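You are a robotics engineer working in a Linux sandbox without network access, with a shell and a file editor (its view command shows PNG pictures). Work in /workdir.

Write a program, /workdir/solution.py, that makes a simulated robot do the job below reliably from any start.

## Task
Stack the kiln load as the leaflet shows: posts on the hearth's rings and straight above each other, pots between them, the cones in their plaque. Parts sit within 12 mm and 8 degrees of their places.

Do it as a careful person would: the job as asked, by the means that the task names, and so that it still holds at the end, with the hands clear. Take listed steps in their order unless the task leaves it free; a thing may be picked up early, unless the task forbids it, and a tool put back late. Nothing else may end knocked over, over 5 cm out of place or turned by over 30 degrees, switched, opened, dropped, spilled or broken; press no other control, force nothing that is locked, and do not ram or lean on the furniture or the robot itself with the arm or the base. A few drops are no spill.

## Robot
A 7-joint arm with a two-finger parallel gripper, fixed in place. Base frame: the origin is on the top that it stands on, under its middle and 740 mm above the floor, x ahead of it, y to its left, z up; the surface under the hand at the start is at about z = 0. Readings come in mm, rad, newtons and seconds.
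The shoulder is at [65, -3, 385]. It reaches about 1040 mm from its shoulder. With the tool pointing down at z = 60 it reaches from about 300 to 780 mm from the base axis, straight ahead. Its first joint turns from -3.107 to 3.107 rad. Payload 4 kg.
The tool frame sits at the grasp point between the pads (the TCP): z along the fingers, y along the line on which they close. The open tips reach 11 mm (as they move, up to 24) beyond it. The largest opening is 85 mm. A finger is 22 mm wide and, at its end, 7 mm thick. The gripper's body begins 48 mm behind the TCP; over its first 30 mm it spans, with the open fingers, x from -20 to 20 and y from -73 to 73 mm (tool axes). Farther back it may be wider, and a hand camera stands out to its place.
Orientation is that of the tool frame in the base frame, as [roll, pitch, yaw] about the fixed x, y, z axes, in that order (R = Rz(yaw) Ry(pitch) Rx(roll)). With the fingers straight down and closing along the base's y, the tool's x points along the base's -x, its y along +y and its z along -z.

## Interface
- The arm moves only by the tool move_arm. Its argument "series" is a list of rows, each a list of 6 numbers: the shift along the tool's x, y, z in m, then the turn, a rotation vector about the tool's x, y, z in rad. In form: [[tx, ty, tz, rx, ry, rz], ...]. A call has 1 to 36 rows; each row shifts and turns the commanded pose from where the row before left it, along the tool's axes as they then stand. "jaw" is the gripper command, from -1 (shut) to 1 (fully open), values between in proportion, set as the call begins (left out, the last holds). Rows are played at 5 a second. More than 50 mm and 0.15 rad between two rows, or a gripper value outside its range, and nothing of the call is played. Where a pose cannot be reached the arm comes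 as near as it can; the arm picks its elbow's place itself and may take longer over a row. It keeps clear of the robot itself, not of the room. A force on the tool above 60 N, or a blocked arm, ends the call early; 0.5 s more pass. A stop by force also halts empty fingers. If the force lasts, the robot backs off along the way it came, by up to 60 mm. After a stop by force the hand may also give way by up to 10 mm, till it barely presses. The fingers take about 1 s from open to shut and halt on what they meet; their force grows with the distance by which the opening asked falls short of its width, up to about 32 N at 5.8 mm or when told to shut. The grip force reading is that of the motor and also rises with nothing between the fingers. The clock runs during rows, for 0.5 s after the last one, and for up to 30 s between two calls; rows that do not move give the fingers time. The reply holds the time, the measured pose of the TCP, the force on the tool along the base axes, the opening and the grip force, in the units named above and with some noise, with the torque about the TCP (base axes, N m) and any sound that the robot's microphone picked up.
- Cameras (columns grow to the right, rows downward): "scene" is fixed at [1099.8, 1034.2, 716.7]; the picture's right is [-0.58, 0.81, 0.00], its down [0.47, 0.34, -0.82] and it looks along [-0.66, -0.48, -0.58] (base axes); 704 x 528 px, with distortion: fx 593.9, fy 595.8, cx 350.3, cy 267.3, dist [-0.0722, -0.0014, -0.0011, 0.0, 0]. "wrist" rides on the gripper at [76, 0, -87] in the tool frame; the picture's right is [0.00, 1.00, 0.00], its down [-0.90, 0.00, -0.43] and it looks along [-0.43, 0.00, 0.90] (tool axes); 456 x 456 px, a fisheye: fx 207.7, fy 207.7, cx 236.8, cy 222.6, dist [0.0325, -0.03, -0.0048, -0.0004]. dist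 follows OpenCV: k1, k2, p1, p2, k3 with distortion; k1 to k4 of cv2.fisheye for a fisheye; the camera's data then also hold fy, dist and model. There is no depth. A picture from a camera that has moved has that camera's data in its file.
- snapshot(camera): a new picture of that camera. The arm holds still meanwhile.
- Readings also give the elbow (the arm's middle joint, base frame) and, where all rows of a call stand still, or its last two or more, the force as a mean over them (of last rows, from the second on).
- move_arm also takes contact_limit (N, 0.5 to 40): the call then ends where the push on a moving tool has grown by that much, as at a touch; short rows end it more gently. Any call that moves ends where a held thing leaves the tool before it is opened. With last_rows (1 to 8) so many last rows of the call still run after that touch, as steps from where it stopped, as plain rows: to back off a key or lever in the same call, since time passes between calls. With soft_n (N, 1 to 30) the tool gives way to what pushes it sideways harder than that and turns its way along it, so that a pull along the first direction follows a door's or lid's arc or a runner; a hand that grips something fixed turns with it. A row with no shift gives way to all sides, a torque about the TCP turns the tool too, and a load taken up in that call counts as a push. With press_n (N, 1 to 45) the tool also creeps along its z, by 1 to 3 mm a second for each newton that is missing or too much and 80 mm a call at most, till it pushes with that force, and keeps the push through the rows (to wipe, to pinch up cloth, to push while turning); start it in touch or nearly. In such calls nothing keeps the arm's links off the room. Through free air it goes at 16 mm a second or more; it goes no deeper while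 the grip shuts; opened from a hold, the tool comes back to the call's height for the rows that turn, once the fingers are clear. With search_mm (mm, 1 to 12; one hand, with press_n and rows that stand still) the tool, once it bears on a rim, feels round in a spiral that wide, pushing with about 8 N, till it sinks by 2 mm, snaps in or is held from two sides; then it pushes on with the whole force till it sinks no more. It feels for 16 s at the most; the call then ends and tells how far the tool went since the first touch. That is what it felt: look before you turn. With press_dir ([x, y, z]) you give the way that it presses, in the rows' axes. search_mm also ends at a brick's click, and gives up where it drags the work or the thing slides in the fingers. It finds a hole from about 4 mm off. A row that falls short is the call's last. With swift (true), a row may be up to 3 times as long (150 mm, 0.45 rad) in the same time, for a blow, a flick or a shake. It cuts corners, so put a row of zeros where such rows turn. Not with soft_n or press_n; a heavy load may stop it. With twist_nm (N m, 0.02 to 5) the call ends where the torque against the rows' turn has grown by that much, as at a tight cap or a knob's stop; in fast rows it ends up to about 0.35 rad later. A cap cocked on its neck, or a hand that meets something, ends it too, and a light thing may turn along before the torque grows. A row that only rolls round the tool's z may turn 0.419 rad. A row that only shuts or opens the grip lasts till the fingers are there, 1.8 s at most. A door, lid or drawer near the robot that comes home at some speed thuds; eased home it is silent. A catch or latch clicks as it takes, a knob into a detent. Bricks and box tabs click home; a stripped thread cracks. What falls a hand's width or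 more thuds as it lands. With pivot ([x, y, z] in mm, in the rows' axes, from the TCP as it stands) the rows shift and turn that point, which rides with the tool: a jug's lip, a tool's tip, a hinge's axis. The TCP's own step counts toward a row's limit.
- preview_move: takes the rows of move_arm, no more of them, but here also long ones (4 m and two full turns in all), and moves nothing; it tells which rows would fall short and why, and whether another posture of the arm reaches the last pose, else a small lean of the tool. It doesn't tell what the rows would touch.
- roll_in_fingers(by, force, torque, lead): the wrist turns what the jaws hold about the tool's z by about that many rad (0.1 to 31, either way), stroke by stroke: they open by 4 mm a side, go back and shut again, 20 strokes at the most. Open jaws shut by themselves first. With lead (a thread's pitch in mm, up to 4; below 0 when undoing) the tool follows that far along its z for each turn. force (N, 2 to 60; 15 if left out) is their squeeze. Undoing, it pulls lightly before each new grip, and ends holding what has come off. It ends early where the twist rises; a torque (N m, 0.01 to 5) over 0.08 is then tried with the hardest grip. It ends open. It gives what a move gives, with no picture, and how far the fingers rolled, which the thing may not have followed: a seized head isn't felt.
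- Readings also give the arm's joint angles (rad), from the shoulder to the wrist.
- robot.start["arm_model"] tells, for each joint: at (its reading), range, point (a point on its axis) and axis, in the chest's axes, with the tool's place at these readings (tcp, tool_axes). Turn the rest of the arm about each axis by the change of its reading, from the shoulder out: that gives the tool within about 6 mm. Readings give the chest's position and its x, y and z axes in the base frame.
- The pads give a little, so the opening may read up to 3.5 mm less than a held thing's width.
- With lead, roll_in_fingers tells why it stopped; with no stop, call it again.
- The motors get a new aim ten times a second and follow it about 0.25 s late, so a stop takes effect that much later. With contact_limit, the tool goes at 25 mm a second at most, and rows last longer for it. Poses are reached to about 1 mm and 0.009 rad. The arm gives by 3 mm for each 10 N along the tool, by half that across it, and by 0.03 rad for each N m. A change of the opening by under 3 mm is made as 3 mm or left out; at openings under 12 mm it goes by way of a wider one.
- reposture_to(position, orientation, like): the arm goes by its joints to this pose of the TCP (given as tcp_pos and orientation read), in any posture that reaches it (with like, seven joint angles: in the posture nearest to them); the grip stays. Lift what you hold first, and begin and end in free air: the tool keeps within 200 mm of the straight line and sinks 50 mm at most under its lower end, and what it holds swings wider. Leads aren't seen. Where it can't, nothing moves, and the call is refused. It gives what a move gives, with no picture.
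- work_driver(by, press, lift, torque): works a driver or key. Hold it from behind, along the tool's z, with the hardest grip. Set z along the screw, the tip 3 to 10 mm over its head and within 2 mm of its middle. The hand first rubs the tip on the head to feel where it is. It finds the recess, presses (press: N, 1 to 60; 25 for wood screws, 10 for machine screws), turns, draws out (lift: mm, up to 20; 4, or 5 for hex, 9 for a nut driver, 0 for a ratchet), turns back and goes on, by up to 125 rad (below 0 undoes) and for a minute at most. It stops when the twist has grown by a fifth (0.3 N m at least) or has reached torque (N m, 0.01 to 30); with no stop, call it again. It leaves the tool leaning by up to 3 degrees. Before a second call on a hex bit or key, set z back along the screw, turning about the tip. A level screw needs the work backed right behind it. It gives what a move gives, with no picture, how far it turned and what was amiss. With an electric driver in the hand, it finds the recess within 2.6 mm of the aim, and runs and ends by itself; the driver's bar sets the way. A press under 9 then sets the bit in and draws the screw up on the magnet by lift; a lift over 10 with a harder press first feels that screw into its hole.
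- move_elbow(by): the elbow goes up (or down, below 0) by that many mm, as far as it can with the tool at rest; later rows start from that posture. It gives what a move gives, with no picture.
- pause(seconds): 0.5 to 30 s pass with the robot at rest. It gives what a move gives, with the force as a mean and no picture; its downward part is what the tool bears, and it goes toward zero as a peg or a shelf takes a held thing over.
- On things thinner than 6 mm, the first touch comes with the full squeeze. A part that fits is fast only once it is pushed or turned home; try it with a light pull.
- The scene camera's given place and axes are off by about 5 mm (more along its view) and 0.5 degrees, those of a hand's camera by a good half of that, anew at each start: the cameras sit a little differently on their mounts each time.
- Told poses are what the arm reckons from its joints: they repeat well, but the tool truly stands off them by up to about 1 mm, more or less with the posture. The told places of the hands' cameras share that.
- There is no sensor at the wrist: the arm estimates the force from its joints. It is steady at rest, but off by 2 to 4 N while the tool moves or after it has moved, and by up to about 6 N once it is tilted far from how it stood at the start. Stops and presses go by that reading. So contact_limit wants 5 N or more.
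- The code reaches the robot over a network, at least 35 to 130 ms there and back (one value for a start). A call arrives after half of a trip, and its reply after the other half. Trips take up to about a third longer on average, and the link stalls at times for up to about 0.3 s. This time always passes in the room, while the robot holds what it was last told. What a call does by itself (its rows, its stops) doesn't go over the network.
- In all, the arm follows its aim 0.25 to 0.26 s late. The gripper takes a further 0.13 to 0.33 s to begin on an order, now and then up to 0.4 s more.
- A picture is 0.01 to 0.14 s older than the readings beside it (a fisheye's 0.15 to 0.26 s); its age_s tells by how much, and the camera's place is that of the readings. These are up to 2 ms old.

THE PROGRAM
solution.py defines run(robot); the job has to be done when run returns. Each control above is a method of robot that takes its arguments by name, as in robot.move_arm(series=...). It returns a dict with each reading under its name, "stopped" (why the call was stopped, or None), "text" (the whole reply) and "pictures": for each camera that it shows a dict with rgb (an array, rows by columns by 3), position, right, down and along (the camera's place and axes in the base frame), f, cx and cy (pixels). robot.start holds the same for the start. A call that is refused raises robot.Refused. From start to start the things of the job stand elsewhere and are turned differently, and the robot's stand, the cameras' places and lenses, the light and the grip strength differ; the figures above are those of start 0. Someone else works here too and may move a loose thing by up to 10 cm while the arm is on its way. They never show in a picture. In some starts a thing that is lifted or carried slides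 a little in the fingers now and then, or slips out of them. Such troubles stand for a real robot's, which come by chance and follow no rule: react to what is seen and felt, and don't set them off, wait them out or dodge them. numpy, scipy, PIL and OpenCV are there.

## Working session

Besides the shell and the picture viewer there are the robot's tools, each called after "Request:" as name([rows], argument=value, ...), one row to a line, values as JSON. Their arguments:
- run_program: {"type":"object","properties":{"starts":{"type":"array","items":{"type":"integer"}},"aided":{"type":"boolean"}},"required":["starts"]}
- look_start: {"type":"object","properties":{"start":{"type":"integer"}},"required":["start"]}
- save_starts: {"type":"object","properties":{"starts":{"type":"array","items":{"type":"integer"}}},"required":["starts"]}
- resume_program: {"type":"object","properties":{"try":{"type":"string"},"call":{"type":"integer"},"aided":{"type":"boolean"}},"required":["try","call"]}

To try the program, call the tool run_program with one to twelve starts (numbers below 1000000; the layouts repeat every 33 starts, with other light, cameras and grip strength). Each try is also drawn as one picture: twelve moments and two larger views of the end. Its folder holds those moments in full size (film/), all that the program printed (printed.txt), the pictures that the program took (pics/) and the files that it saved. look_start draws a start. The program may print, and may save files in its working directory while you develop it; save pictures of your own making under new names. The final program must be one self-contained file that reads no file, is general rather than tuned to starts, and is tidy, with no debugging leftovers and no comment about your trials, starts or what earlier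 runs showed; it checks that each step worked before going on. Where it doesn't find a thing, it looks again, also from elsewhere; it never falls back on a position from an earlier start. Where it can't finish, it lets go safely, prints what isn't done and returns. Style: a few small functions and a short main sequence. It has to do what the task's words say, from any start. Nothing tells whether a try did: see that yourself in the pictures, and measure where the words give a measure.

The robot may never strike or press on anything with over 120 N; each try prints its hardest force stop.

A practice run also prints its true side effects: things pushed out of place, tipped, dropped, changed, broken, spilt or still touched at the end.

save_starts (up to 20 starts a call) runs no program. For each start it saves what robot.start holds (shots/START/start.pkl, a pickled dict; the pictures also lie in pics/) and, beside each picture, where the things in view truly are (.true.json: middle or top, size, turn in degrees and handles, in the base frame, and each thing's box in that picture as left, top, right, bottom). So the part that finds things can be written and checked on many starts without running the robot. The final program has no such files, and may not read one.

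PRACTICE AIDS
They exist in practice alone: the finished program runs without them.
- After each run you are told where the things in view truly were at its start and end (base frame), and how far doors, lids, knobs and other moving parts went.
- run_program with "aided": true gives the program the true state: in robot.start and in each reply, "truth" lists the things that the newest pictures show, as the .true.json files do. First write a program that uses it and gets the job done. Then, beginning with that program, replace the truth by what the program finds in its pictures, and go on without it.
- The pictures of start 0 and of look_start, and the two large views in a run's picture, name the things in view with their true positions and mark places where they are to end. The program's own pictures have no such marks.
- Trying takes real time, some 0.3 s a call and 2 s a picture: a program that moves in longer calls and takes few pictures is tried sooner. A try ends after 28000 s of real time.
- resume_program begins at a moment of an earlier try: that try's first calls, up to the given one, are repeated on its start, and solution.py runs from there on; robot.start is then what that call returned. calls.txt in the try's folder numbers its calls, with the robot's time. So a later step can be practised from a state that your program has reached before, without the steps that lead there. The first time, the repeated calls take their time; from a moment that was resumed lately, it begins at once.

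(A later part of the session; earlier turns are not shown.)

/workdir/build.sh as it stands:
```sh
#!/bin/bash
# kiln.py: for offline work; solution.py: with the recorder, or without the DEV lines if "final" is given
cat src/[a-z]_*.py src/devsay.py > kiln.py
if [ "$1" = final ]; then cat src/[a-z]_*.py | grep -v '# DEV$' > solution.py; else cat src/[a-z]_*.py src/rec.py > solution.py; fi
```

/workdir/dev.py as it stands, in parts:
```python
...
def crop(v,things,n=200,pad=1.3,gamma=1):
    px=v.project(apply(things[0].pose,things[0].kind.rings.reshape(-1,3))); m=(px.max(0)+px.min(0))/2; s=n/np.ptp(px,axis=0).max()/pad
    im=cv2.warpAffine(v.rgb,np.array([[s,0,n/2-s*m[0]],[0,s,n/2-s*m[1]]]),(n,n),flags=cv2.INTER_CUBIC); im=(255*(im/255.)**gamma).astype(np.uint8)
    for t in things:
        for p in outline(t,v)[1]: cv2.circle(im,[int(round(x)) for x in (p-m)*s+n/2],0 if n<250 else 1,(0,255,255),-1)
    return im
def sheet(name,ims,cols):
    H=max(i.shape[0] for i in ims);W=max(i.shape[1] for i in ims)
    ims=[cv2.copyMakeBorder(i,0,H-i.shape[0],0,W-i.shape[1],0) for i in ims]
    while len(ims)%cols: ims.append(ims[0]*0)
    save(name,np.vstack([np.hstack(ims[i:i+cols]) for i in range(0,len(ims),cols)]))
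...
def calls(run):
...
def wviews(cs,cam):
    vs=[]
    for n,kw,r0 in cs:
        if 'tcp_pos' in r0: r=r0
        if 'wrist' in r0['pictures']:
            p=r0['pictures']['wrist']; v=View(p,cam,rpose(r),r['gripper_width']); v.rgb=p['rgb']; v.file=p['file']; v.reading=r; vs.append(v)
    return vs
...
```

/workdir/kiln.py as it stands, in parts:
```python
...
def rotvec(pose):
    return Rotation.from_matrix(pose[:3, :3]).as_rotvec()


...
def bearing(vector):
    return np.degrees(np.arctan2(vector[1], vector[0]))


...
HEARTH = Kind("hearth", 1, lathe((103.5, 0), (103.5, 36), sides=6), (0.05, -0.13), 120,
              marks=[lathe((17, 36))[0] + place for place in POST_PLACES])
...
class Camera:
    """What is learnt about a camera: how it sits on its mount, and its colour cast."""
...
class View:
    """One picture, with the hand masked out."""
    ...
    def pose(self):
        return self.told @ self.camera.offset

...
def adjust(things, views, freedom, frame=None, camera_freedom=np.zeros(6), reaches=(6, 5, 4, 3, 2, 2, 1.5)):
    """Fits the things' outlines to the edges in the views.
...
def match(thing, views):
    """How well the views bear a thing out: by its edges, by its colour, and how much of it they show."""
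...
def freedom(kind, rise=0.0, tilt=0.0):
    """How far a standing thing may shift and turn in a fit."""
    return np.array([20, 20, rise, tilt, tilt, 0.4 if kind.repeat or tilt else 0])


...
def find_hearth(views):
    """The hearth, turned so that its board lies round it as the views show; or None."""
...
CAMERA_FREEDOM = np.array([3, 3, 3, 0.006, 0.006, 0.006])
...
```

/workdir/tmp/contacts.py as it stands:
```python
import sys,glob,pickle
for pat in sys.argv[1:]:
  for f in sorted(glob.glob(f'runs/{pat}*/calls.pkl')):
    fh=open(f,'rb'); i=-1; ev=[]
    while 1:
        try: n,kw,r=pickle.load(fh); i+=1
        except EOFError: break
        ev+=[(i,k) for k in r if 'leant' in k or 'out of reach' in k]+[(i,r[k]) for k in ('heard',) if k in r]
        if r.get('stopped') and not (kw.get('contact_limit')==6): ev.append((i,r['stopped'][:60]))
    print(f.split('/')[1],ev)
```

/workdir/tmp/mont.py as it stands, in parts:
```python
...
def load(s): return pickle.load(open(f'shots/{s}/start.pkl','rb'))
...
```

Request:
run_program(starts=[3018,3009], aided=true)

```text
start 3018: the program ran to its end; ended at 369 s after 210 calls; force stops 0; side effects: none; picture: runs/031_start3018/film.png
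truly, at the start (base frame, mm): tall kiln post middle [582.0, -264.0, 42.0], turned 135.0 degrees; sake cup middle [618.0, -309.0, 35.0], turned 17.0 degrees; tall kiln post middle [635.0, -210.0, 42.0], turned 135.0 degrees; sake cup middle [686.0, -251.0, 35.0], turned 135.0 degrees; tall kiln post middle [702.0, -144.0, 42.0], turned -96.0 degrees; sake cup middle [744.0, -193.0, 35.0], turned 135.0 degrees; round kiln shelf middle [764.0, -367.0, 56.0], turned 135.0 degrees; short kiln post middle [373.0, -54.0, 32.0], turned 135.0 degrees; sauce dish middle [374.0, 43.0, 26.0], turned 12.0 degrees; short kiln post middle [426.0, -1.0, 32.0], turned 135.0 degrees; sauce dish middle [389.0, 306.0, 26.0], turned 135.0 degrees; short kiln post middle [479.0, 52.0, 32.0], turned 135.0 degrees; sauce dish middle [443.0, 108.0, 26.0], turned 135.0 degrees; round kiln shelf middle [269.0, 127.0, 56.0], turned 135.0 degrees; bud vase middle [810.0, -121.0, 43.0], turned 37.0 degrees; bud vase middle [897.0, -232.0, 43.0], turned 42.0 degrees
truly, at the end (base frame, mm): tall kiln post middle [582.0, -264.0, 42.0], turned 135.0 degrees; sake cup middle [618.0, -309.0, 35.0], turned 17.0 degrees; tall kiln post middle [635.0, -210.0, 42.0], turned 135.0 degrees; sake cup middle [686.0, -251.0, 35.0], turned 135.0 degrees; tall kiln post middle [702.0, -144.0, 42.0], turned -96.0 degrees; sake cup middle [744.0, -193.0, 35.0], turned 135.0 degrees; round kiln shelf middle [764.0, -367.0, 56.0], turned 135.0 degrees; short kiln post middle [373.0, -54.0, 32.0], turned 135.0 degrees; sauce dish middle [374.0, 43.0, 26.0], turned 12.0 degrees; short kiln post middle [426.0, -1.0, 32.0], turned 135.0 degrees; sauce dish middle [389.0, 306.0, 26.0], turned 135.0 degrees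; short kiln post middle [479.0, 52.0, 32.0], turned 135.0 degrees; sauce dish middle [443.0, 108.0, 26.0], turned 135.0 degrees; round kiln shelf middle [269.0, 127.0, 56.0], turned 135.0 degrees; bud vase middle [810.0, -121.0, 43.0], turned 37.0 degrees; bud vase middle [897.0, -232.0, 43.0], turned 42.0 degrees

start 3009: the program ran to its end; ended at 393 s after 219 calls; force stops 0; side effects: none; picture: runs/031_start3009/film.png
truly, at the start (base frame, mm): tall kiln post middle [598.0, 325.0, 42.0], turned -180.0 degrees; sake cup middle [663.0, 325.0, 35.0], turned 180.0 degrees; tall kiln post middle [598.0, 400.0, 42.0], turned -180.0 degrees; sake cup middle [663.0, 407.0, 35.0], turned -180.0 degrees; tall kiln post middle [598.0, 475.0, 42.0], turned -180.0 degrees; sake cup middle [663.0, 489.0, 35.0], turned -180.0 degrees; round kiln shelf middle [800.0, 380.0, 56.0], turned -180.0 degrees; short kiln post middle [302.0, 325.0, 32.0], turned 180.0 degrees; sauce dish middle [237.0, 325.0, 26.0], turned -180.0 degrees; short kiln post middle [302.0, 400.0, 32.0], turned 180.0 degrees; sauce dish middle [237.0, 407.0, 26.0], turned -180.0 degrees; short kiln post middle [302.0, 475.0, 32.0], turned -180.0 degrees; sauce dish middle [474.0, 593.0, 26.0], turned 145.0 degrees; round kiln shelf middle [100.0, 380.0, 56.0], turned -180.0 degrees; bud vase middle [651.0, 567.0, 43.0], turned -166.0 degrees; bud vase middle [823.0, 599.0, 43.0], turned 9.0 degrees
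truly, at the end (base frame, mm): tall kiln post middle [598.0, 325.0, 42.0], turned 180.0 degrees; sake cup middle [663.0, 325.0, 35.0], turned 180.0 degrees; tall kiln post middle [598.0, 400.0, 42.0], turned 180.0 degrees; sake cup middle [663.0, 407.0, 35.0], turned 180.0 degrees; tall kiln post middle [598.0, 475.0, 42.0], turned 180.0 degrees; sake cup middle [663.0, 489.0, 35.0], turned 180.0 degrees; round kiln shelf middle [800.0, 380.0, 56.0], turned 180.0 degrees; short kiln post middle [302.0, 325.0, 32.0], turned 180.0 degrees; sauce dish middle [237.0, 325.0, 26.0], turned 180.0 degrees; short kiln post middle [302.0, 400.0, 32.0], turned 180.0 degrees; sauce dish middle [237.0, 407.0, 26.0], turned 180.0 degrees; short kiln post middle [302.0, 475.0, 32.0], turned 180.0 degrees; sauce dish middle [474.0, 593.0, 26.0], turned 145.0 degrees; round kiln shelf middle [100.0, 380.0, 56.0], turned 180.0 degrees; bud vase middle [651.0, 567.0, 43.0], turned -166.0 degrees; bud vase middle [823.0, 599.0, 43.0], turned 9.0 degrees
```

```bash
cd /workdir; for r in 3018 3009; do grep -E "ERR|squared|  grip|ends at|TROUBLE" runs/031_start$r/log.txt | sed -E 's/\[.*//; s/(yaw -?[0-9]+\.[0-9])[0-9]*/\1/' | tr -s ' \n' ' ' | sed 's/ERR/\nERR/g'; echo; done; python tmp/contacts.py 031
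```

```text
ERR yellow cone 7 grip 17.2 31.3 ends at yaw 3.1 
ERR yellow cone -13 squared 5 18.8 17.2 grip 17.2 31.0 ends at yaw -1.8 
ERR yellow cone -7 grip 17.2 31.8 ends at yaw 3.7 
ERR orange cone -9 squared 5 18.8 17.2 grip 17.2 31.5 ends at yaw 3.7 
ERR orange cone 12 squared 5 18.8 19.6 squared -5 19.6 18.8 squared -5 18.8 18.4 squared -5 18.4 17.2 grip 17.2 32.1 ends at yaw 1.9 
ERR orange cone 6 squared 5 18.4 18.8 squared -5 18.8 17.2 grip 17.2 31.5 ends at yaw 4.2 
ERR purple cone 10 grip 17.2 31.7 ends at yaw 4.9 
ERR purple cone -6 grip 17.2 31.9 ends at yaw 0.8 
ERR purple cone -11 squared 5 18.4 17.2 grip 17.2 31.7 ends at yaw 4.6 

ERR yellow cone 7 grip 17.2 24.7 ends at yaw 2.5 
ERR yellow cone -13 squared 5 19.2 18.4 squared 5 18.4 17.2 grip 17.2 25.1 ends at yaw -7.6 
ERR yellow cone -7 squared 5 18.4 17.2 grip 17.2 24.5 ends at yaw 1.2 
ERR orange cone -9 squared 5 18.4 17.2 grip 17.2 24.7 ends at yaw 0.6 
ERR orange cone 12 squared 5 18.8 19.2 squared -5 19.2 18.8 squared -5 18.8 17.2 grip 17.2 24.9 ends at yaw 0.7 
ERR orange cone 6 grip 17.2 24.9 ends at yaw 0.3 
ERR purple cone 10 squared 5 19.2 19.6 squared -5 19.6 18.8 squared -5 18.8 18.0 squared -5 18.0 17.2 grip 17.2 25.0 ends at yaw -1.8 
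ERR purple cone -6 grip 17.2 24.8 ends at yaw -2.5 
ERR purple cone -11 squared 5 18.4 17.2 grip 17.2 24.6 ends at yaw -0.7 
031_start3009 []
031_start3018 []
```

```bash
cd /workdir; cp -r src tmp/src_v10; ./build.sh
```

```text
(no output)
```

Request:
run_program(starts=[2035,2036,2037,2038,2039,2040,2041,2042,2043,2044,2045,2046], aided=false)

```text
start 2035: the program ran to its end; ended at 1011 s after 456 calls; force stops 0; side effects: kiln dish broken; picture: runs/032_start2035/film.png
truly, at the start (base frame, mm): tall kiln post middle [598.0, 325.0, 42.0], turned -180.0 degrees; sake cup middle [663.0, 325.0, 35.0], turned 180.0 degrees; tall kiln post middle [598.0, 400.0, 42.0], turned -180.0 degrees; sake cup middle [663.0, 407.0, 35.0], turned -180.0 degrees; tall kiln post middle [598.0, 475.0, 42.0], turned -180.0 degrees; sake cup middle [692.0, 512.0, 35.0], turned 97.0 degrees; round kiln shelf middle [800.0, 380.0, 56.0], turned -180.0 degrees; short kiln post middle [302.0, 325.0, 32.0], turned 180.0 degrees; sauce dish middle [218.0, 294.0, 26.0], turned 3.0 degrees; short kiln post middle [302.0, 400.0, 32.0], turned 180.0 degrees; sauce dish middle [330.0, 629.0, 20.0], turned 172.0 degrees; short kiln post middle [302.0, 475.0, 32.0], turned -180.0 degrees; sauce dish middle [414.0, 596.0, 26.0], turned -22.0 degrees; round kiln shelf middle [100.0, 380.0, 56.0], turned -180.0 degrees; bud vase middle [688.0, 590.0, 43.0], turned 165.0 degrees; bud vase middle [751.0, 583.0, 43.0], turned -93.0 degrees
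truly, at the end (base frame, mm): tall kiln post middle [451.0, 335.0, 78.0], turned -166.0 degrees; tall kiln post middle [508.0, 434.0, 78.0], turned -165.0 degrees; sake cup middle [497.0, 376.0, 71.0], turned 126.0 degrees; round kiln shelf middle [449.0, 402.0, 112.0], turned -169.0 degrees; short kiln post middle [393.0, 435.0, 136.0], turned 165.0 degrees; sauce dish middle [404.0, 375.0, 130.0], turned -43.0 degrees; short kiln post middle [508.0, 434.0, 136.0], turned 165.0 degrees; sauce dish middle [11601.0, 8603.0, -60753.0], turned 156.0 degrees; short kiln post middle [450.0, 335.0, 136.0], turned 165.0 degrees; sauce dish middle [451.0, 454.0, 130.0], turned 8.0 degrees; round kiln shelf middle [100.0, 380.0, 56.0], turned -180.0 degrees; bud vase middle [688.0, 590.0, 43.0], turned 165.0 degrees; bud vase middle [751.0, 583.0, 43.0], turned -93.0 degrees; cone plaque middle [285.0, 565.0, 20.0], turned -180.0 degrees; yellow witness cone middle [70.0, 525.0, 42.0], turned -161.0 degrees; orange witness cone middle [175.0, 543.0, 42.0], turned -180.0 degrees
Looking again: stopped in row 4: the held thing left the tool; the commanded pose is now the measured one.
Looking again: no dish was found that can be brought to its place.
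Looking again: no dish was found that can be brought to its place.
Looking again: no dish was found that can be brought to its place.
Looking again: no dish was found that can be brought to its place.
Looking again: no dish was found that can be brought to its place.
Not in place: dish, shelf, vase, vase, plaque, yellow cone, orange cone, purple cone.

start 2036: the program ran to its end; ended at 823 s after 431 calls; force stops 0; side effects: none; picture: runs/032_start2036/film.png
truly, at the start (base frame, mm): tall kiln post middle [598.0, 310.0, 42.0], turned -77.0 degrees; sake cup middle [665.0, 314.0, 35.0], turned 139.0 degrees; tall kiln post middle [598.0, 400.0, 42.0], turned -180.0 degrees; sake cup middle [663.0, 407.0, 35.0], turned -180.0 degrees; tall kiln post middle [598.0, 475.0, 42.0], turned -180.0 degrees; sake cup middle [776.0, 514.0, 35.0], turned -142.0 degrees; round kiln shelf middle [800.0, 380.0, 56.0], turned -180.0 degrees; short kiln post middle [302.0, 325.0, 32.0], turned 180.0 degrees; sauce dish middle [237.0, 325.0, 26.0], turned -180.0 degrees; short kiln post middle [302.0, 400.0, 32.0], turned 180.0 degrees; sauce dish middle [237.0, 407.0, 26.0], turned -180.0 degrees; short kiln post middle [302.0, 475.0, 32.0], turned -180.0 degrees; sauce dish middle [448.0, 584.0, 26.0], turned 79.0 degrees; round kiln shelf middle [100.0, 380.0, 56.0], turned -180.0 degrees; bud vase middle [774.0, 585.0, 43.0], turned -175.0 degrees; bud vase middle [668.0, 593.0, 43.0], turned -48.0 degrees
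truly, at the end (base frame, mm): sake cup middle [451.0, 452.0, 71.0], turned 154.0 degrees; sake cup middle [405.0, 374.0, 71.0], turned 120.0 degrees; tall kiln post middle [393.0, 432.0, 78.0], turned -166.0 degrees; round kiln shelf middle [450.0, 398.0, 112.0], turned -169.0 degrees; short kiln post middle [394.0, 435.0, 136.0], turned 151.0 degrees; sauce dish middle [406.0, 374.0, 130.0], turned 63.0 degrees; round kiln shelf middle [452.0, 398.0, 160.0], turned 21.0 degrees; bud vase middle [408.0, 374.0, 195.0], turned -101.0 degrees; bud vase middle [497.0, 372.0, 195.0], turned -49.0 degrees; cone plaque middle [451.0, 443.0, 172.0], turned -180.0 degrees; yellow witness cone middle [487.0, 447.0, 204.0], turned -179.0 degrees; orange witness cone middle [450.0, 447.0, 204.0], turned 180.0 degrees; purple witness cone middle [415.0, 447.0, 204.0], turned -180.0 degrees; kiln hearth middle [450.0, 400.0, 30.0], turned -180.0 degrees; kiln ware board middle [450.0, 450.0, 26.0], turned -180.0 degrees; kiln leaflet middle [407.0, 136.0, 133.0], turned -178.0 degrees
Looking again: the cup is not where it was.
The kiln load is stacked.

start 2037: the program ran to its end; ended at 766 s after 409 calls; force stops 0; side effects: none; picture: runs/032_start2037/film.png
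truly, at the start (base frame, mm): tall kiln post middle [608.0, 317.0, 42.0], turned 179.0 degrees; sake cup middle [663.0, 325.0, 35.0], turned 180.0 degrees; tall kiln post middle [598.0, 400.0, 42.0], turned -180.0 degrees; sake cup middle [663.0, 407.0, 35.0], turned -180.0 degrees; tall kiln post middle [598.0, 475.0, 42.0], turned -180.0 degrees; sake cup middle [665.0, 517.0, 35.0], turned -172.0 degrees; round kiln shelf middle [800.0, 380.0, 56.0], turned -180.0 degrees; short kiln post middle [302.0, 325.0, 32.0], turned 180.0 degrees; sauce dish middle [212.0, 369.0, 26.0], turned 173.0 degrees; short kiln post middle [302.0, 400.0, 32.0], turned 180.0 degrees; sauce dish middle [398.0, 598.0, 26.0], turned -22.0 degrees; short kiln post middle [304.0, 460.0, 32.0], turned 96.0 degrees; sauce dish middle [126.0, 628.0, 20.0], turned -27.0 degrees; round kiln shelf middle [100.0, 380.0, 56.0], turned -180.0 degrees; bud vase middle [735.0, 591.0, 43.0], turned 49.0 degrees; bud vase middle [830.0, 585.0, 43.0], turned 34.0 degrees
truly, at the end (base frame, mm): sake cup middle [405.0, 374.0, 71.0], turned 119.0 degrees; tall kiln post middle [394.0, 434.0, 78.0], turned -165.0 degrees; round kiln shelf middle [449.0, 400.0, 112.0], turned -169.0 degrees; short kiln post middle [393.0, 434.0, 136.0], turned 164.0 degrees; sauce dish middle [403.0, 376.0, 130.0], turned -3.0 degrees; round kiln shelf middle [451.0, 398.0, 160.0], turned 23.0 degrees; bud vase middle [494.0, 375.0, 195.0], turned 91.0 degrees; bud vase middle [404.0, 377.0, 195.0], turned 126.0 degrees; cone plaque middle [450.0, 444.0, 172.0], turned 180.0 degrees; yellow witness cone middle [487.0, 447.0, 204.0], turned 180.0 degrees; orange witness cone middle [450.0, 446.0, 204.0], turned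 180.0 degrees; purple witness cone middle [412.0, 442.0, 204.0], turned -60.0 degrees; kiln hearth middle [450.0, 400.0, 30.0], turned -180.0 degrees; kiln ware board middle [450.0, 450.0, 26.0], turned -180.0 degrees
The kiln load is stacked.

start 2038: the program ran to its end; ended at 792 s after 414 calls; force stops 0; side effects: none; picture: runs/032_start2038/film.png
truly, at the start (base frame, mm): tall kiln post middle [598.0, 325.0, 42.0], turned -180.0 degrees; sake cup middle [663.0, 325.0, 35.0], turned -180.0 degrees; tall kiln post middle [598.0, 400.0, 42.0], turned -180.0 degrees; sake cup middle [663.0, 407.0, 35.0], turned -180.0 degrees; tall kiln post middle [607.0, 466.0, 42.0], turned -173.0 degrees; sake cup middle [663.0, 489.0, 35.0], turned -180.0 degrees; round kiln shelf middle [800.0, 380.0, 56.0], turned -180.0 degrees; short kiln post middle [293.0, 334.0, 32.0], turned 32.0 degrees; sauce dish middle [230.0, 294.0, 26.0], turned -171.0 degrees; short kiln post middle [311.0, 396.0, 32.0], turned -170.0 degrees; sauce dish middle [140.0, 627.0, 21.0], turned 76.0 degrees; short kiln post middle [302.0, 475.0, 32.0], turned 180.0 degrees; sauce dish middle [213.0, 435.0, 26.0], turned -32.0 degrees; round kiln shelf middle [100.0, 380.0, 56.0], turned -180.0 degrees; bud vase middle [510.0, 605.0, 43.0], turned 180.0 degrees; bud vase middle [813.0, 575.0, 43.0], turned 92.0 degrees
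truly, at the end (base frame, mm): sake cup middle [405.0, 375.0, 71.0], turned 120.0 degrees; tall kiln post middle [392.0, 433.0, 78.0], turned -158.0 degrees; round kiln shelf middle [447.0, 401.0, 112.0], turned -163.0 degrees; short kiln post middle [393.0, 437.0, 136.0], turned 2.0 degrees; sauce dish middle [404.0, 376.0, 130.0], turned 98.0 degrees; round kiln shelf middle [452.0, 401.0, 160.0], turned 21.0 degrees; bud vase middle [495.0, 373.0, 195.0], turned 165.0 degrees; bud vase middle [405.0, 374.0, 195.0], turned 167.0 degrees; cone plaque middle [452.0, 444.0, 172.0], turned -180.0 degrees; yellow witness cone middle [488.0, 447.0, 204.0], turned -179.0 degrees; orange witness cone middle [452.0, 446.0, 204.0], turned -180.0 degrees; purple witness cone middle [417.0, 446.0, 204.0], turned 180.0 degrees; kiln hearth middle [450.0, 400.0, 30.0], turned -180.0 degrees; kiln ware board middle [450.0, 450.0, 26.0], turned -180.0 degrees; kiln leaflet middle [439.0, 125.0, 133.0], turned 174.0 degrees
The kiln load is stacked.

start 2039: the program ran to its end; ended at 803 s after 427 calls; force stops 0; side effects: none; picture: runs/032_start2039/film.png
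truly, at the start (base frame, mm): tall kiln post middle [585.0, 345.0, 42.0], turned 174.0 degrees; sake cup middle [663.0, 325.0, 35.0], turned -180.0 degrees; tall kiln post middle [592.0, 414.0, 42.0], turned -155.0 degrees; sake cup middle [663.0, 407.0, 35.0], turned -180.0 degrees; tall kiln post middle [598.0, 475.0, 42.0], turned -180.0 degrees; sake cup middle [663.0, 489.0, 35.0], turned -180.0 degrees; round kiln shelf middle [800.0, 380.0, 56.0], turned -180.0 degrees; short kiln post middle [301.0, 338.0, 32.0], turned -39.0 degrees; sauce dish middle [191.0, 286.0, 26.0], turned 140.0 degrees; short kiln post middle [302.0, 400.0, 32.0], turned 180.0 degrees; sauce dish middle [237.0, 407.0, 26.0], turned 180.0 degrees; short kiln post middle [302.0, 475.0, 32.0], turned 180.0 degrees; sauce dish middle [237.0, 489.0, 26.0], turned -180.0 degrees; round kiln shelf middle [100.0, 380.0, 56.0], turned -180.0 degrees; bud vase middle [836.0, 613.0, 43.0], turned -140.0 degrees; bud vase middle [670.0, 590.0, 43.0], turned -141.0 degrees
truly, at the end (base frame, mm): tall kiln post middle [507.0, 435.0, 78.0], turned -171.0 degrees; sake cup middle [404.0, 374.0, 71.0], turned 120.0 degrees; tall kiln post middle [392.0, 434.0, 78.0], turned -165.0 degrees; round kiln shelf middle [450.0, 401.0, 112.0], turned -163.0 degrees; short kiln post middle [393.0, 435.0, 136.0], turned -69.0 degrees; short kiln post middle [508.0, 434.0, 136.0], turned 165.0 degrees; sauce dish middle [406.0, 374.0, 130.0], turned 165.0 degrees; round kiln shelf middle [448.0, 400.0, 160.0], turned 23.0 degrees; bud vase middle [404.0, 376.0, 195.0], turned -64.0 degrees; bud vase middle [494.0, 374.0, 195.0], turned -141.0 degrees; cone plaque middle [450.0, 444.0, 172.0], turned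 180.0 degrees; yellow witness cone middle [485.0, 448.0, 204.0], turned -180.0 degrees; orange witness cone middle [448.0, 448.0, 204.0], turned 179.0 degrees; purple witness cone middle [415.0, 448.0, 204.0], turned 180.0 degrees; kiln hearth middle [450.0, 400.0, 30.0], turned 180.0 degrees; kiln ware board middle [450.0, 450.0, 26.0], turned -180.0 degrees
The kiln load is stacked.

start 2040: the program ran to its end; ended at 792 s after 431 calls; force stops 0; side effects: none; picture: runs/032_start2040/film.png
truly, at the start (base frame, mm): tall kiln post middle [548.0, 325.0, 42.0], turned -180.0 degrees; sake cup middle [613.0, 325.0, 35.0], turned 180.0 degrees; tall kiln post middle [548.0, 400.0, 42.0], turned -180.0 degrees; sake cup middle [613.0, 407.0, 35.0], turned -180.0 degrees; tall kiln post middle [548.0, 475.0, 42.0], turned -180.0 degrees; sake cup middle [613.0, 489.0, 35.0], turned -180.0 degrees; round kiln shelf middle [750.0, 380.0, 56.0], turned -180.0 degrees; short kiln post middle [252.0, 325.0, 32.0], turned 180.0 degrees; sauce dish middle [187.0, 325.0, 26.0], turned -180.0 degrees; short kiln post middle [252.0, 400.0, 32.0], turned 180.0 degrees; sauce dish middle [159.0, 460.0, 26.0], turned -59.0 degrees; short kiln post middle [252.0, 475.0, 32.0], turned -180.0 degrees; sauce dish middle [422.0, 575.0, 26.0], turned 147.0 degrees; round kiln shelf middle [50.0, 380.0, 56.0], turned -180.0 degrees; bud vase middle [535.0, 603.0, 43.0], turned 29.0 degrees; bud vase middle [723.0, 595.0, 43.0], turned -118.0 degrees
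truly, at the end (base frame, mm): sake cup middle [354.0, 375.0, 71.0], turned -165.0 degrees; tall kiln post middle [342.0, 436.0, 78.0], turned -165.0 degrees; sake cup middle [400.0, 453.0, 71.0], turned -180.0 degrees; round kiln shelf middle [402.0, 400.0, 112.0], turned 98.0 degrees; short kiln post middle [342.0, 434.0, 136.0], turned 150.0 degrees; sauce dish middle [353.0, 375.0, 130.0], turned -104.0 degrees; round kiln shelf middle [400.0, 401.0, 160.0], turned 19.0 degrees; bud vase middle [444.0, 375.0, 195.0], turned 14.0 degrees; bud vase middle [353.0, 376.0, 195.0], turned -28.0 degrees; cone plaque middle [400.0, 445.0, 172.0], turned 180.0 degrees; yellow witness cone middle [432.0, 443.0, 204.0], turned -61.0 degrees; orange witness cone middle [400.0, 448.0, 204.0], turned 179.0 degrees; purple witness cone middle [364.0, 448.0, 204.0], turned -180.0 degrees; kiln hearth middle [400.0, 400.0, 30.0], turned 180.0 degrees; kiln ware board middle [400.0, 450.0, 26.0], turned 180.0 degrees; kiln leaflet middle [372.0, 112.0, 133.0], turned -171.0 degrees
The kiln load is stacked.

start 2041: the program ran to its end; ended at 1136 s after 742 calls; force stops 0; side effects: none; picture: runs/032_start2041/film.png
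truly, at the start (base frame, mm): tall kiln post middle [598.0, 325.0, 42.0], turned -180.0 degrees; sake cup middle [669.0, 308.0, 35.0], turned 110.0 degrees; tall kiln post middle [598.0, 400.0, 42.0], turned -180.0 degrees; sake cup middle [663.0, 407.0, 35.0], turned -180.0 degrees; tall kiln post middle [598.0, 475.0, 42.0], turned -180.0 degrees; sake cup middle [663.0, 489.0, 35.0], turned -180.0 degrees; round kiln shelf middle [800.0, 380.0, 56.0], turned -180.0 degrees; short kiln post middle [302.0, 325.0, 32.0], turned 180.0 degrees; sauce dish middle [237.0, 325.0, 26.0], turned -180.0 degrees; short kiln post middle [302.0, 400.0, 32.0], turned 180.0 degrees; sauce dish middle [220.0, 417.0, 26.0], turned -111.0 degrees; short kiln post middle [285.0, 494.0, 32.0], turned -125.0 degrees; sauce dish middle [162.0, 598.0, 26.0], turned -177.0 degrees; round kiln shelf middle [100.0, 380.0, 56.0], turned -180.0 degrees; bud vase middle [435.0, 613.0, 43.0], turned 6.0 degrees; bud vase middle [662.0, 581.0, 43.0], turned 4.0 degrees
truly, at the end (base frame, mm): tall kiln post middle [598.0, 325.0, 42.0], turned -180.0 degrees; sake cup middle [669.0, 308.0, 35.0], turned 110.0 degrees; tall kiln post middle [447.0, 327.0, 78.0], turned -175.0 degrees; sake cup middle [663.0, 407.0, 35.0], turned -180.0 degrees; tall kiln post middle [598.0, 475.0, 42.0], turned -180.0 degrees; sake cup middle [663.0, 489.0, 35.0], turned -180.0 degrees; round kiln shelf middle [800.0, 380.0, 56.0], turned -180.0 degrees; short kiln post middle [302.0, 325.0, 32.0], turned -180.0 degrees; sauce dish middle [237.0, 325.0, 26.0], turned -180.0 degrees; short kiln post middle [302.0, 400.0, 32.0], turned -180.0 degrees; sauce dish middle [220.0, 417.0, 26.0], turned -111.0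 degrees; short kiln post middle [285.0, 494.0, 32.0], turned -125.0 degrees; sauce dish middle [162.0, 598.0, 26.0], turned -177.0 degrees; round kiln shelf middle [100.0, 380.0, 56.0], turned -180.0 degrees; bud vase middle [435.0, 613.0, 43.0], turned 6.0 degrees; bud vase middle [662.0, 581.0, 43.0], turned 4.0 degrees
Not in place: tall post, tall post, tall post, cup, cup, cup, shelf, short post, short post, short post, dish, dish, dish, shelf, vase, vase, plaque, yellow cone, orange cone, purple cone.

start 2042: the program ran to its end; ended at 792 s after 430 calls; force stops 0; side effects: none; picture: runs/032_start2042/film.png
truly, at the start (base frame, mm): tall kiln post middle [598.0, 225.0, 42.0], turned -180.0 degrees; sake cup middle [663.0, 225.0, 35.0], turned 180.0 degrees; tall kiln post middle [598.0, 300.0, 42.0], turned -180.0 degrees; sake cup middle [662.0, 291.0, 35.0], turned -11.0 degrees; tall kiln post middle [598.0, 375.0, 42.0], turned -180.0 degrees; sake cup middle [663.0, 389.0, 35.0], turned -180.0 degrees; round kiln shelf middle [800.0, 280.0, 56.0], turned -180.0 degrees; short kiln post middle [302.0, 225.0, 32.0], turned 180.0 degrees; sauce dish middle [213.0, 203.0, 26.0], turned 156.0 degrees; short kiln post middle [302.0, 300.0, 32.0], turned 180.0 degrees; sauce dish middle [214.0, 309.0, 26.0], turned -22.0 degrees; short kiln post middle [302.0, 375.0, 32.0], turned -180.0 degrees; sauce dish middle [237.0, 389.0, 26.0], turned -180.0 degrees; round kiln shelf middle [100.0, 280.0, 56.0], turned -180.0 degrees; bud vase middle [838.0, 450.0, 43.0], turned 84.0 degrees; bud vase middle [696.0, 513.0, 43.0], turned 138.0 degrees
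truly, at the end (base frame, mm): tall kiln post middle [508.0, 335.0, 78.0], turned -165.0 degrees; sake cup middle [450.0, 353.0, 71.0], turned 135.0 degrees; tall kiln post middle [393.0, 335.0, 78.0], turned -165.0 degrees; sake cup middle [404.0, 274.0, 71.0], turned -27.0 degrees; sake cup middle [495.0, 274.0, 71.0], turned 150.0 degrees; round kiln shelf middle [450.0, 302.0, 112.0], turned -160.0 degrees; short kiln post middle [393.0, 334.0, 136.0], turned 165.0 degrees; short kiln post middle [508.0, 335.0, 136.0], turned 150.0 degrees; sauce dish middle [404.0, 274.0, 130.0], turned -82.0 degrees; round kiln shelf middle [450.0, 300.0, 160.0], turned 21.0 degrees; bud vase middle [404.0, 276.0, 195.0], turned 159.0 degrees; bud vase middle [494.0, 274.0, 195.0], turned 154.0 degrees; cone plaque middle [451.0, 343.0, 172.0], turned 0.0 degrees; yellow witness cone middle [486.0, 347.0, 204.0], turned 180.0 degrees; orange witness cone middle [450.0, 346.0, 204.0], turned 180.0 degrees; purple witness cone middle [413.0, 347.0, 204.0], turned 180.0 degrees
The kiln load is stacked.

start 2043: the program ran to its end; ended at 788 s after 416 calls; force stops 0; side effects: none; picture: runs/032_start2043/film.png
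truly, at the start (base frame, mm): tall kiln post middle [598.0, 325.0, 42.0], turned 180.0 degrees; sake cup middle [663.0, 325.0, 35.0], turned 180.0 degrees; tall kiln post middle [598.0, 400.0, 42.0], turned 180.0 degrees; sake cup middle [663.0, 407.0, 35.0], turned 180.0 degrees; tall kiln post middle [598.0, 475.0, 42.0], turned 180.0 degrees; sake cup middle [663.0, 489.0, 35.0], turned 180.0 degrees; round kiln shelf middle [800.0, 380.0, 56.0], turned 180.0 degrees; short kiln post middle [302.0, 325.0, 32.0], turned 180.0 degrees; sauce dish middle [185.0, 274.0, 21.0], turned -10.0 degrees; short kiln post middle [302.0, 400.0, 32.0], turned 180.0 degrees; sauce dish middle [237.0, 407.0, 26.0], turned 180.0 degrees; short kiln post middle [287.0, 493.0, 32.0], turned 71.0 degrees; sauce dish middle [393.0, 600.0, 26.0], turned 109.0 degrees; round kiln shelf middle [100.0, 380.0, 56.0], turned 180.0 degrees; bud vase middle [751.0, 597.0, 43.0], turned 89.0 degrees; bud vase middle [825.0, 540.0, 43.0], turned 180.0 degrees
truly, at the end (base frame, mm): sake cup middle [449.0, 454.0, 71.0], turned 165.0 degrees; sake cup middle [404.0, 375.0, 71.0], turned 120.0 degrees; tall kiln post middle [391.0, 435.0, 78.0], turned -180.0 degrees; round kiln shelf middle [449.0, 401.0, 112.0], turned -162.0 degrees; short kiln post middle [392.0, 435.0, 136.0], turned 150.0 degrees; sauce dish middle [404.0, 376.0, 130.0], turned 150.0 degrees; round kiln shelf middle [448.0, 402.0, 160.0], turned 24.0 degrees; bud vase middle [493.0, 376.0, 195.0], turned 149.0 degrees; bud vase middle [404.0, 377.0, 195.0], turned -91.0 degrees; cone plaque middle [450.0, 445.0, 172.0], turned -180.0 degrees; yellow witness cone middle [487.0, 448.0, 204.0], turned 180.0 degrees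; orange witness cone middle [449.0, 448.0, 204.0], turned -180.0 degrees; purple witness cone middle [413.0, 449.0, 204.0], turned 179.0 degrees; kiln hearth middle [450.0, 400.0, 30.0], turned -180.0 degrees; kiln ware board middle [450.0, 450.0, 26.0], turned -180.0 degrees; kiln leaflet middle [501.0, 157.0, 133.0], turned 176.0 degrees
The kiln load is stacked.

start 2044: the program ran to its end; ended at 797 s after 427 calls; force stops 0; side effects: none; picture: runs/032_start2044/film.png
truly, at the start (base frame, mm): tall kiln post middle [548.0, 275.0, 42.0], turned -180.0 degrees; sake cup middle [673.0, 200.0, 23.0], turned -89.0 degrees; tall kiln post middle [548.0, 350.0, 42.0], turned -180.0 degrees; sake cup middle [613.0, 357.0, 35.0], turned -180.0 degrees; tall kiln post middle [542.0, 407.0, 42.0], turned 81.0 degrees; sake cup middle [613.0, 439.0, 35.0], turned -180.0 degrees; round kiln shelf middle [750.0, 330.0, 56.0], turned -180.0 degrees; short kiln post middle [252.0, 275.0, 32.0], turned 180.0 degrees; sauce dish middle [187.0, 275.0, 26.0], turned -180.0 degrees; short kiln post middle [252.0, 350.0, 32.0], turned 180.0 degrees; sauce dish middle [397.0, 525.0, 26.0], turned -104.0 degrees; short kiln post middle [252.0, 425.0, 32.0], turned -180.0 degrees; sauce dish middle [181.0, 348.0, 26.0], turned 141.0 degrees; round kiln shelf middle [50.0, 330.0, 56.0], turned -180.0 degrees; bud vase middle [757.0, 547.0, 43.0], turned 117.0 degrees; bud vase middle [629.0, 508.0, 43.0], turned 168.0 degrees
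truly, at the end (base frame, mm): sake cup middle [354.0, 325.0, 71.0], turned -60.0 degrees; tall kiln post middle [342.0, 385.0, 78.0], turned -165.0 degrees; tall kiln post middle [458.0, 385.0, 78.0], turned 81.0 degrees; round kiln shelf middle [402.0, 349.0, 112.0], turned 92.0 degrees; short kiln post middle [343.0, 385.0, 136.0], turned 150.0 degrees; short kiln post middle [458.0, 384.0, 136.0], turned 150.0 degrees; sauce dish middle [354.0, 325.0, 130.0], turned 67.0 degrees; round kiln shelf middle [399.0, 351.0, 160.0], turned 8.0 degrees; bud vase middle [353.0, 325.0, 195.0], turned -152.0 degrees; bud vase middle [445.0, 324.0, 195.0], turned 152.0 degrees; cone plaque middle [400.0, 394.0, 172.0], turned 180.0 degrees; yellow witness cone middle [436.0, 398.0, 204.0], turned 180.0 degrees; orange witness cone middle [400.0, 398.0, 204.0], turned 180.0 degrees; purple witness cone middle [365.0, 398.0, 204.0], turned 180.0 degrees; kiln hearth middle [400.0, 350.0, 30.0], turned -180.0 degrees; kiln ware board middle [400.0, 400.0, 26.0], turned 180.0 degrees
The kiln load is stacked.

start 2045: the program ran to its end; ended at 793 s after 409 calls; force stops 0; side effects: none; picture: runs/032_start2045/film.png
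truly, at the start (base frame, mm): tall kiln post middle [598.0, 225.0, 42.0], turned -180.0 degrees; sake cup middle [663.0, 225.0, 35.0], turned -180.0 degrees; tall kiln post middle [598.0, 300.0, 42.0], turned -180.0 degrees; sake cup middle [654.0, 291.0, 35.0], turned 75.0 degrees; tall kiln post middle [598.0, 375.0, 42.0], turned -180.0 degrees; sake cup middle [663.0, 389.0, 35.0], turned -180.0 degrees; round kiln shelf middle [800.0, 280.0, 56.0], turned -180.0 degrees; short kiln post middle [302.0, 225.0, 32.0], turned -180.0 degrees; sauce dish middle [237.0, 225.0, 26.0], turned -180.0 degrees; short kiln post middle [302.0, 300.0, 32.0], turned 180.0 degrees; sauce dish middle [219.0, 334.0, 26.0], turned 89.0 degrees; short kiln post middle [302.0, 375.0, 32.0], turned -180.0 degrees; sauce dish middle [404.0, 528.0, 20.0], turned 28.0 degrees; round kiln shelf middle [100.0, 280.0, 56.0], turned -180.0 degrees; bud vase middle [542.0, 497.0, 43.0], turned 54.0 degrees; bud vase middle [825.0, 440.0, 43.0], turned -180.0 degrees
truly, at the end (base frame, mm): tall kiln post middle [508.0, 334.0, 78.0], turned -165.0 degrees; sake cup middle [450.0, 354.0, 71.0], turned -150.0 degrees; tall kiln post middle [393.0, 335.0, 78.0], turned -165.0 degrees; sake cup middle [405.0, 275.0, 71.0], turned 75.0 degrees; round kiln shelf middle [451.0, 301.0, 112.0], turned -160.0 degrees; short kiln post middle [394.0, 333.0, 136.0], turned 165.0 degrees; sauce dish middle [404.0, 277.0, 130.0], turned 94.0 degrees; round kiln shelf middle [450.0, 306.0, 160.0], turned 17.0 degrees; bud vase middle [494.0, 273.0, 195.0], turned 38.0 degrees; bud vase middle [405.0, 277.0, 195.0], turned -105.0 degrees; cone plaque middle [451.0, 346.0, 172.0], turned 180.0 degrees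; yellow witness cone middle [487.0, 350.0, 204.0], turned 180.0 degrees; orange witness cone middle [451.0, 350.0, 204.0], turned 180.0 degrees; purple witness cone middle [416.0, 350.0, 204.0], turned 180.0 degrees; kiln hearth middle [450.0, 300.0, 30.0], turned -180.0 degrees; kiln ware board middle [450.0, 350.0, 26.0], turned -180.0 degrees
The kiln load is stacked.

start 2046: the program ran to its end; ended at 879 s after 475 calls; force stops 0; side effects: none; picture: runs/032_start2046/film.png
truly, at the start (base frame, mm): tall kiln post middle [598.0, 325.0, 42.0], turned -180.0 degrees; sake cup middle [745.0, 252.0, 23.0], turned -97.0 degrees; tall kiln post middle [598.0, 400.0, 42.0], turned -180.0 degrees; sake cup middle [668.0, 368.0, 35.0], turned -172.0 degrees; tall kiln post middle [598.0, 475.0, 42.0], turned -180.0 degrees; sake cup middle [663.0, 489.0, 35.0], turned -180.0 degrees; round kiln shelf middle [800.0, 380.0, 56.0], turned -180.0 degrees; short kiln post middle [302.0, 325.0, 32.0], turned 180.0 degrees; sauce dish middle [208.0, 313.0, 26.0], turned -96.0 degrees; short kiln post middle [302.0, 400.0, 32.0], turned 180.0 degrees; sauce dish middle [210.0, 486.0, 26.0], turned -26.0 degrees; short kiln post middle [302.0, 475.0, 32.0], turned -180.0 degrees; sauce dish middle [82.0, 601.0, 26.0], turned 149.0 degrees; round kiln shelf middle [100.0, 380.0, 56.0], turned -180.0 degrees; bud vase middle [706.0, 574.0, 43.0], turned -104.0 degrees; bud vase middle [610.0, 591.0, 43.0], turned 169.0 degrees
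truly, at the end (base frame, mm): tall kiln post middle [509.0, 434.0, 78.0], turned -179.0 degrees; sake cup middle [405.0, 375.0, 71.0], turned 128.0 degrees; tall kiln post middle [393.0, 433.0, 78.0], turned -179.0 degrees; sake cup middle [450.0, 453.0, 71.0], turned 180.0 degrees; round kiln shelf middle [449.0, 400.0, 112.0], turned -163.0 degrees; short kiln post middle [394.0, 436.0, 136.0], turned 150.0 degrees; sauce dish middle [405.0, 375.0, 130.0], turned -111.0 degrees; round kiln shelf middle [450.0, 402.0, 160.0], turned 15.0 degrees; bud vase middle [407.0, 374.0, 195.0], turned -44.0 degrees; bud vase middle [497.0, 374.0, 195.0], turned 154.0 degrees; cone plaque middle [454.0, 444.0, 172.0], turned 0.0 degrees; yellow witness cone middle [491.0, 447.0, 204.0], turned -180.0 degrees; orange witness cone middle [454.0, 446.0, 204.0], turned 180.0 degrees; purple witness cone middle [419.0, 447.0, 204.0], turned -180.0 degrees; kiln hearth middle [450.0, 400.0, 30.0], turned 180.0 degrees; kiln ware board middle [450.0, 450.0, 26.0], turned -180.0 degrees
Looking again: the short post is not where it was.
Looking again: the purple cone is not held as it should be.
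The kiln load is stacked.
```

```bash
cd /workdir
python tmp/contacts.py 032 | grep -v '\[\]'; grep -n -m1 "^hearth" runs/032_start2041/log.txt; grep "board" runs/032_start2041/log.txt; awk '/STEP/{n++} n>=1 && n<=3' runs/032_start2041/log.txt | cut -c1-150; grep -m20 "found" runs/032_start2041/log.txt | cut -c1-70
```

```text
032_start2035 [(239, 'stopped in row 4: the held thing left the tool; the commande'), (240, 'crash')]
65:hearth [445.51 392.55  12.  ] 1.062800388096071 camera [-6.84  0.69 -1.32] [-0.09  9.02 -9.66] [-0.06  0.01]
   board [ 0.    0.16  0.06  0.04  0.66 -0.02] 0.8208896498039889
STEP tall post [446.75 326.06  48.  ] 0 3 3
   options 6331 [0, 0, 0]
   from tall post [592.07 403.37  12.  ] to [446.75 326.06  48.  ] tilt 0 0 width 26
   picture 26 t 75.0
   refit tall post [-0.15 -0.21  0.  ] 0.0 [0.91 0.94 1.  ] [591.92 403.16  12.  ]
   picture 29 t 77.9
   refit tall post [ 0.08 -0.18  0.  ] 0.0 [0.87 0.97 1.  ] [592.   402.98  12.  ]
   grip 25.6 20.9 [0.6, 0.6, 0.6] [-0.05  0.26 -0.62]
   lifted 25.6 [0.36, -0.37, -3.05]
   touch [0.05 0.24 1.02] [-0.9, 0.0, -0.1] True 25.6
   picture 40 t 99.0
   refit tall post [-6.35  3.2   0.  ] 0.0 [0.76 0.96 1.  ] [440.4  329.26  48.  ]
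STEP tall post [446.75 326.06  48.  ] 1 1 1
   options 2794 [0, 1, 1]
   from tall post [440.4  329.26  48.  ] to [446.75 326.06  48.  ] tilt 0 0 width 26
   picture 44 t 103.0
   refit tall post [-0.26  0.15  0.  ] 0.0 [0.76 0.95 1.  ] [440.14 329.41  48.  ]
   picture 47 t 106.0
   refit tall post [ 0.04 -0.02  0.  ] 0.0 [0.69 0.98 1.  ] [440.18 329.39  48.  ]
   grip 25.6 20.5 [0.7, -1.2, -0.7] [-0.2   0.24 -0.42]
   lifted 25.6 [-0.05, 0.97, -5.3]
   touch [-0.05  0.24  0.52] [0.9, -0.2, -0.8] True 25.6
   picture 58 t 125.9
   refit tall post [-6.17  4.06  0.  ] 0.0 [0.72 0.96 1.  ] [440.57 330.12  48.  ]
STEP tall post [446.75 326.06  48.  ] 1 1 1
   options 2794 [0, 1, 1]
   from tall post [440.57 330.12  48.  ] to [446.75 326.06  48.  ] tilt 0 0 width 26
   picture 62 t 130.0
   refit tall post [ 0.02 -0.58  0.  ] 0.0 [0.75 0.96 1.  ] [440.59 329.54  48.  ]
   picture 65 t 133.0
   refit tall post [0.35 0.32 0.  ] 0.0 [0.68 0.98 1.  ] [440.94 329.86  48.  ]
   grip 25.6 21.1 [0.1, 1.3, -0.5] [ 0.03  0.39 -0.22]
   lifted 25.6 [0.76, 0.86, -3.18]
   touch [0.25 0.34 0.32] [0.1, -0.2, -1.0] True 25.6
   picture 76 t 153.0
   refit tall post [-5.99  3.58  0.  ] 0.0 [0.75 0.96 1.  ] [440.75 329.65  48.  ]
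   found shelf [791.76 386.61  56.  ] 0 0.77
   found shelf [ 93.42 375.26  56.  ] 0 0.69
   found cup [652.4  492.64  35.  ] 0 0.7
   found cup [662.24 315.55  35.  ] 0 0.69
   found cup [655.72 411.04  35.  ] 0 0.67
   found dish [230.2  321.86  26.  ] 0 0.8
   found dish [211.47 413.69  26.  ] 0 0.69
   found dish [150.69 591.86  26.  ] 0 0.68
   found vase [422.81 611.15  43.  ] 0 0.58
   found vase [652.54 583.46  43.  ] 0 0.58
   found yellow cone [ 57.34 536.91  42.  ] 0 0.49
   found orange cone [164.28 537.12  42.  ] 0 0.54
   found purple cone [124.87 538.96  42.  ] 0 0.45
   found plaque [273.4  562.48  20.  ] 0 0.6
   found shelf [794.05 385.83  56.  ] 0 0.85
   found shelf [ 92.92 377.03  56.  ] 0 0.78
   found cup [655.97 492.95  35.  ] 0 0.78
   found cup [664.38 313.58  35.  ] 0 0.76
   found cup [657.67 410.92  35.  ] 0 0.76
   found dish [229.49 323.39  26.  ] 0 0.84
```

```bash
cd /workdir; grep -m1 -B12 TROUBLE runs/032_start2035/log.txt | cut -c1-160; echo; grep -B10 -A3 "TROUBLE the purple" runs/032_start2046/log.txt | cut -c1-160
```

```text
   picture 226 t 429.2
   refit dish [0.34 1.12 0.  ] 0.0 [0.96 0.98 1.  ] [450.77 454.46 116.  ]
STEP dish [404.8  374.62 116.  ] 0 2 2
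   options 1847 [16, 16, 18]
   from dish [330.17 622.68   8.21] to [404.8  374.62 116.  ] tilt 23 45 width 49
   picture 230 t 434.9
   picture 232 t 436.9
   refit dish [ 0.47 -1.57 -0.14] 2.9 [0.95 0.97 1.96] [330.64 621.11   8.07]
   picture 235 t 439.9
   refit dish [1.46 0.34 1.19] 3.4 [0.94 0.97 1.  ] [332.1  621.46   9.26]
   grip 49.6 20.4 [-1.8, 1.3, -1.3] [-0.13  0.05 -0.16]
   lifted 49.6 [-1.4, -0.1, -2.2]
TROUBLE stopped in row 4: the held thing left the tool; the commanded pose is now the measured one 239

   options 39 [144, 148, 149]
   from purple cone [120.29 539.72  12.  ] to [416.12 442.02 174.  ] tilt 0 0 width 17.5
   picture 407 t 752.8
   refit purple cone [-1.03 -0.73  0.  ] 19.2 [0.78 0.99 1.  ] [119.26 538.99  12.  ]
   picture 410 t 756.5
   refit purple cone [0.21 0.73 0.  ] 13.5 [0.8  0.98 1.  ] [119.47 539.72  12.  ]
   squared 5 18.0 18.4
   squared -5 18.4 17.7
   grip 17.7 25.1 [1.5, -0.9, 0.8] [ 0.3   0.54 -0.2 ]
   lifted 12.8 [0.78, -2.22, 2.19]
TROUBLE the purple cone is not held as it should be 419
   GAP -24.3 fixture with purple cone call 423
   picture 430 t 798.7
   picture 434 t 805.7
```

```bash
cd /workdir; cat > tmp/calib.py <<'E'
import sys,warnings; warnings.filterwarnings('ignore')
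from dev import *
import kiln; kiln.say=lambda *a:0
LAY=pickle.load(open('tmp/layouts.pkl','rb')); LAY[1]=LAY[34]
def first(run):
    f=open(f'runs/{run}/calls.pkl','rb'); cs=[]; files=sorted(glob.glob(f'runs/{run}/pics/*.png'),key=lambda p:int(os.path.basename(p).split('_')[0]))
    while sum('wrist' in c[2]['pictures'] for c in cs)<5:
        c=pickle.load(f); cs.append(c)
        for cam,p in c[2]['pictures'].items():
            k=next(x for x in files if x.endswith(cam+'.png')); files.remove(k); p['rgb']=cv2.imread(k)[:,:,::-1].copy(); p['file']=k
    return cs
def prep(run):
    cs=first(run); cam=Camera(); vs=wviews(cs,cam); sc=View(cs[0][2]['pictures']['scene'],Camera()); return vs,sc,find_hearth([sc])
if __name__=='__main__':
    vs,sc,H=prep(sys.argv[1]); print(H.pose[:3,3],bearing(H.pose[:3,0])); ims=[crop(v,[H],270,1.4) for v in vs]
    adjust([H], vs, freedom(HEARTH), camera_freedom=CAMERA_FREEDOM, reaches=(12, 10, 8, 6, 4, 3, 2, 2))
    print(H.pose[:3,3],bearing(H.pose[:3,0]),vs[0].camera.offset[:3,3],rotvec(vs[0].camera.offset)*1e3,[round(match(H,[v])[0],2) for v in vs])
    sheet('a',ims+[crop(v,[H],270,1.4) for v in vs],5)
E
python tmp/calib.py 032_start2041; python - <<'E'
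import pickle,numpy as np
f=open('runs/032_start2035/calls.pkl','rb'); i=-1
while i<241:
    n,kw,r=pickle.load(f); i+=1
    if i>=236 and 'tcp_pos' in r: print(i,n,len(kw.get('series',[])),r['clock'],r['tcp_pos'],r['gripper_width'],r['grip_force'],r.get('heard'))
E
```

```text
[446.29 374.91  12.  ] -0.4540522742663549
[443.33 391.24  12.  ] 1.378024078271308 [-7.05  1.53  1.68] [  3.22   8.91 -15.35] [np.float64(0.86), np.float64(0.35), np.float64(0.1), np.float64(0.44), np.float64(0.49)]
236 move_arm 14 443.4 [335.3, 629.5, 41.9] 64.9 0.1 None
237 move_arm 1 445.3 [335.3, 629.6, 42.3] 49.6 20.4 None
238 move_arm 5 446.9 [335.4, 629.5, 67.0] 49.6 20.8 None
239 move_arm 4 448.5 [335.2, 630.1, 139.2] 38.4 0.1 None
240 move_arm 3 449.7 [335.2, 630.4, 161.3] 0.0 16.7 crash
241 reposture_to 0 450.6 [335.2, 630.3, 160.8] 0.0 16.7 None
```

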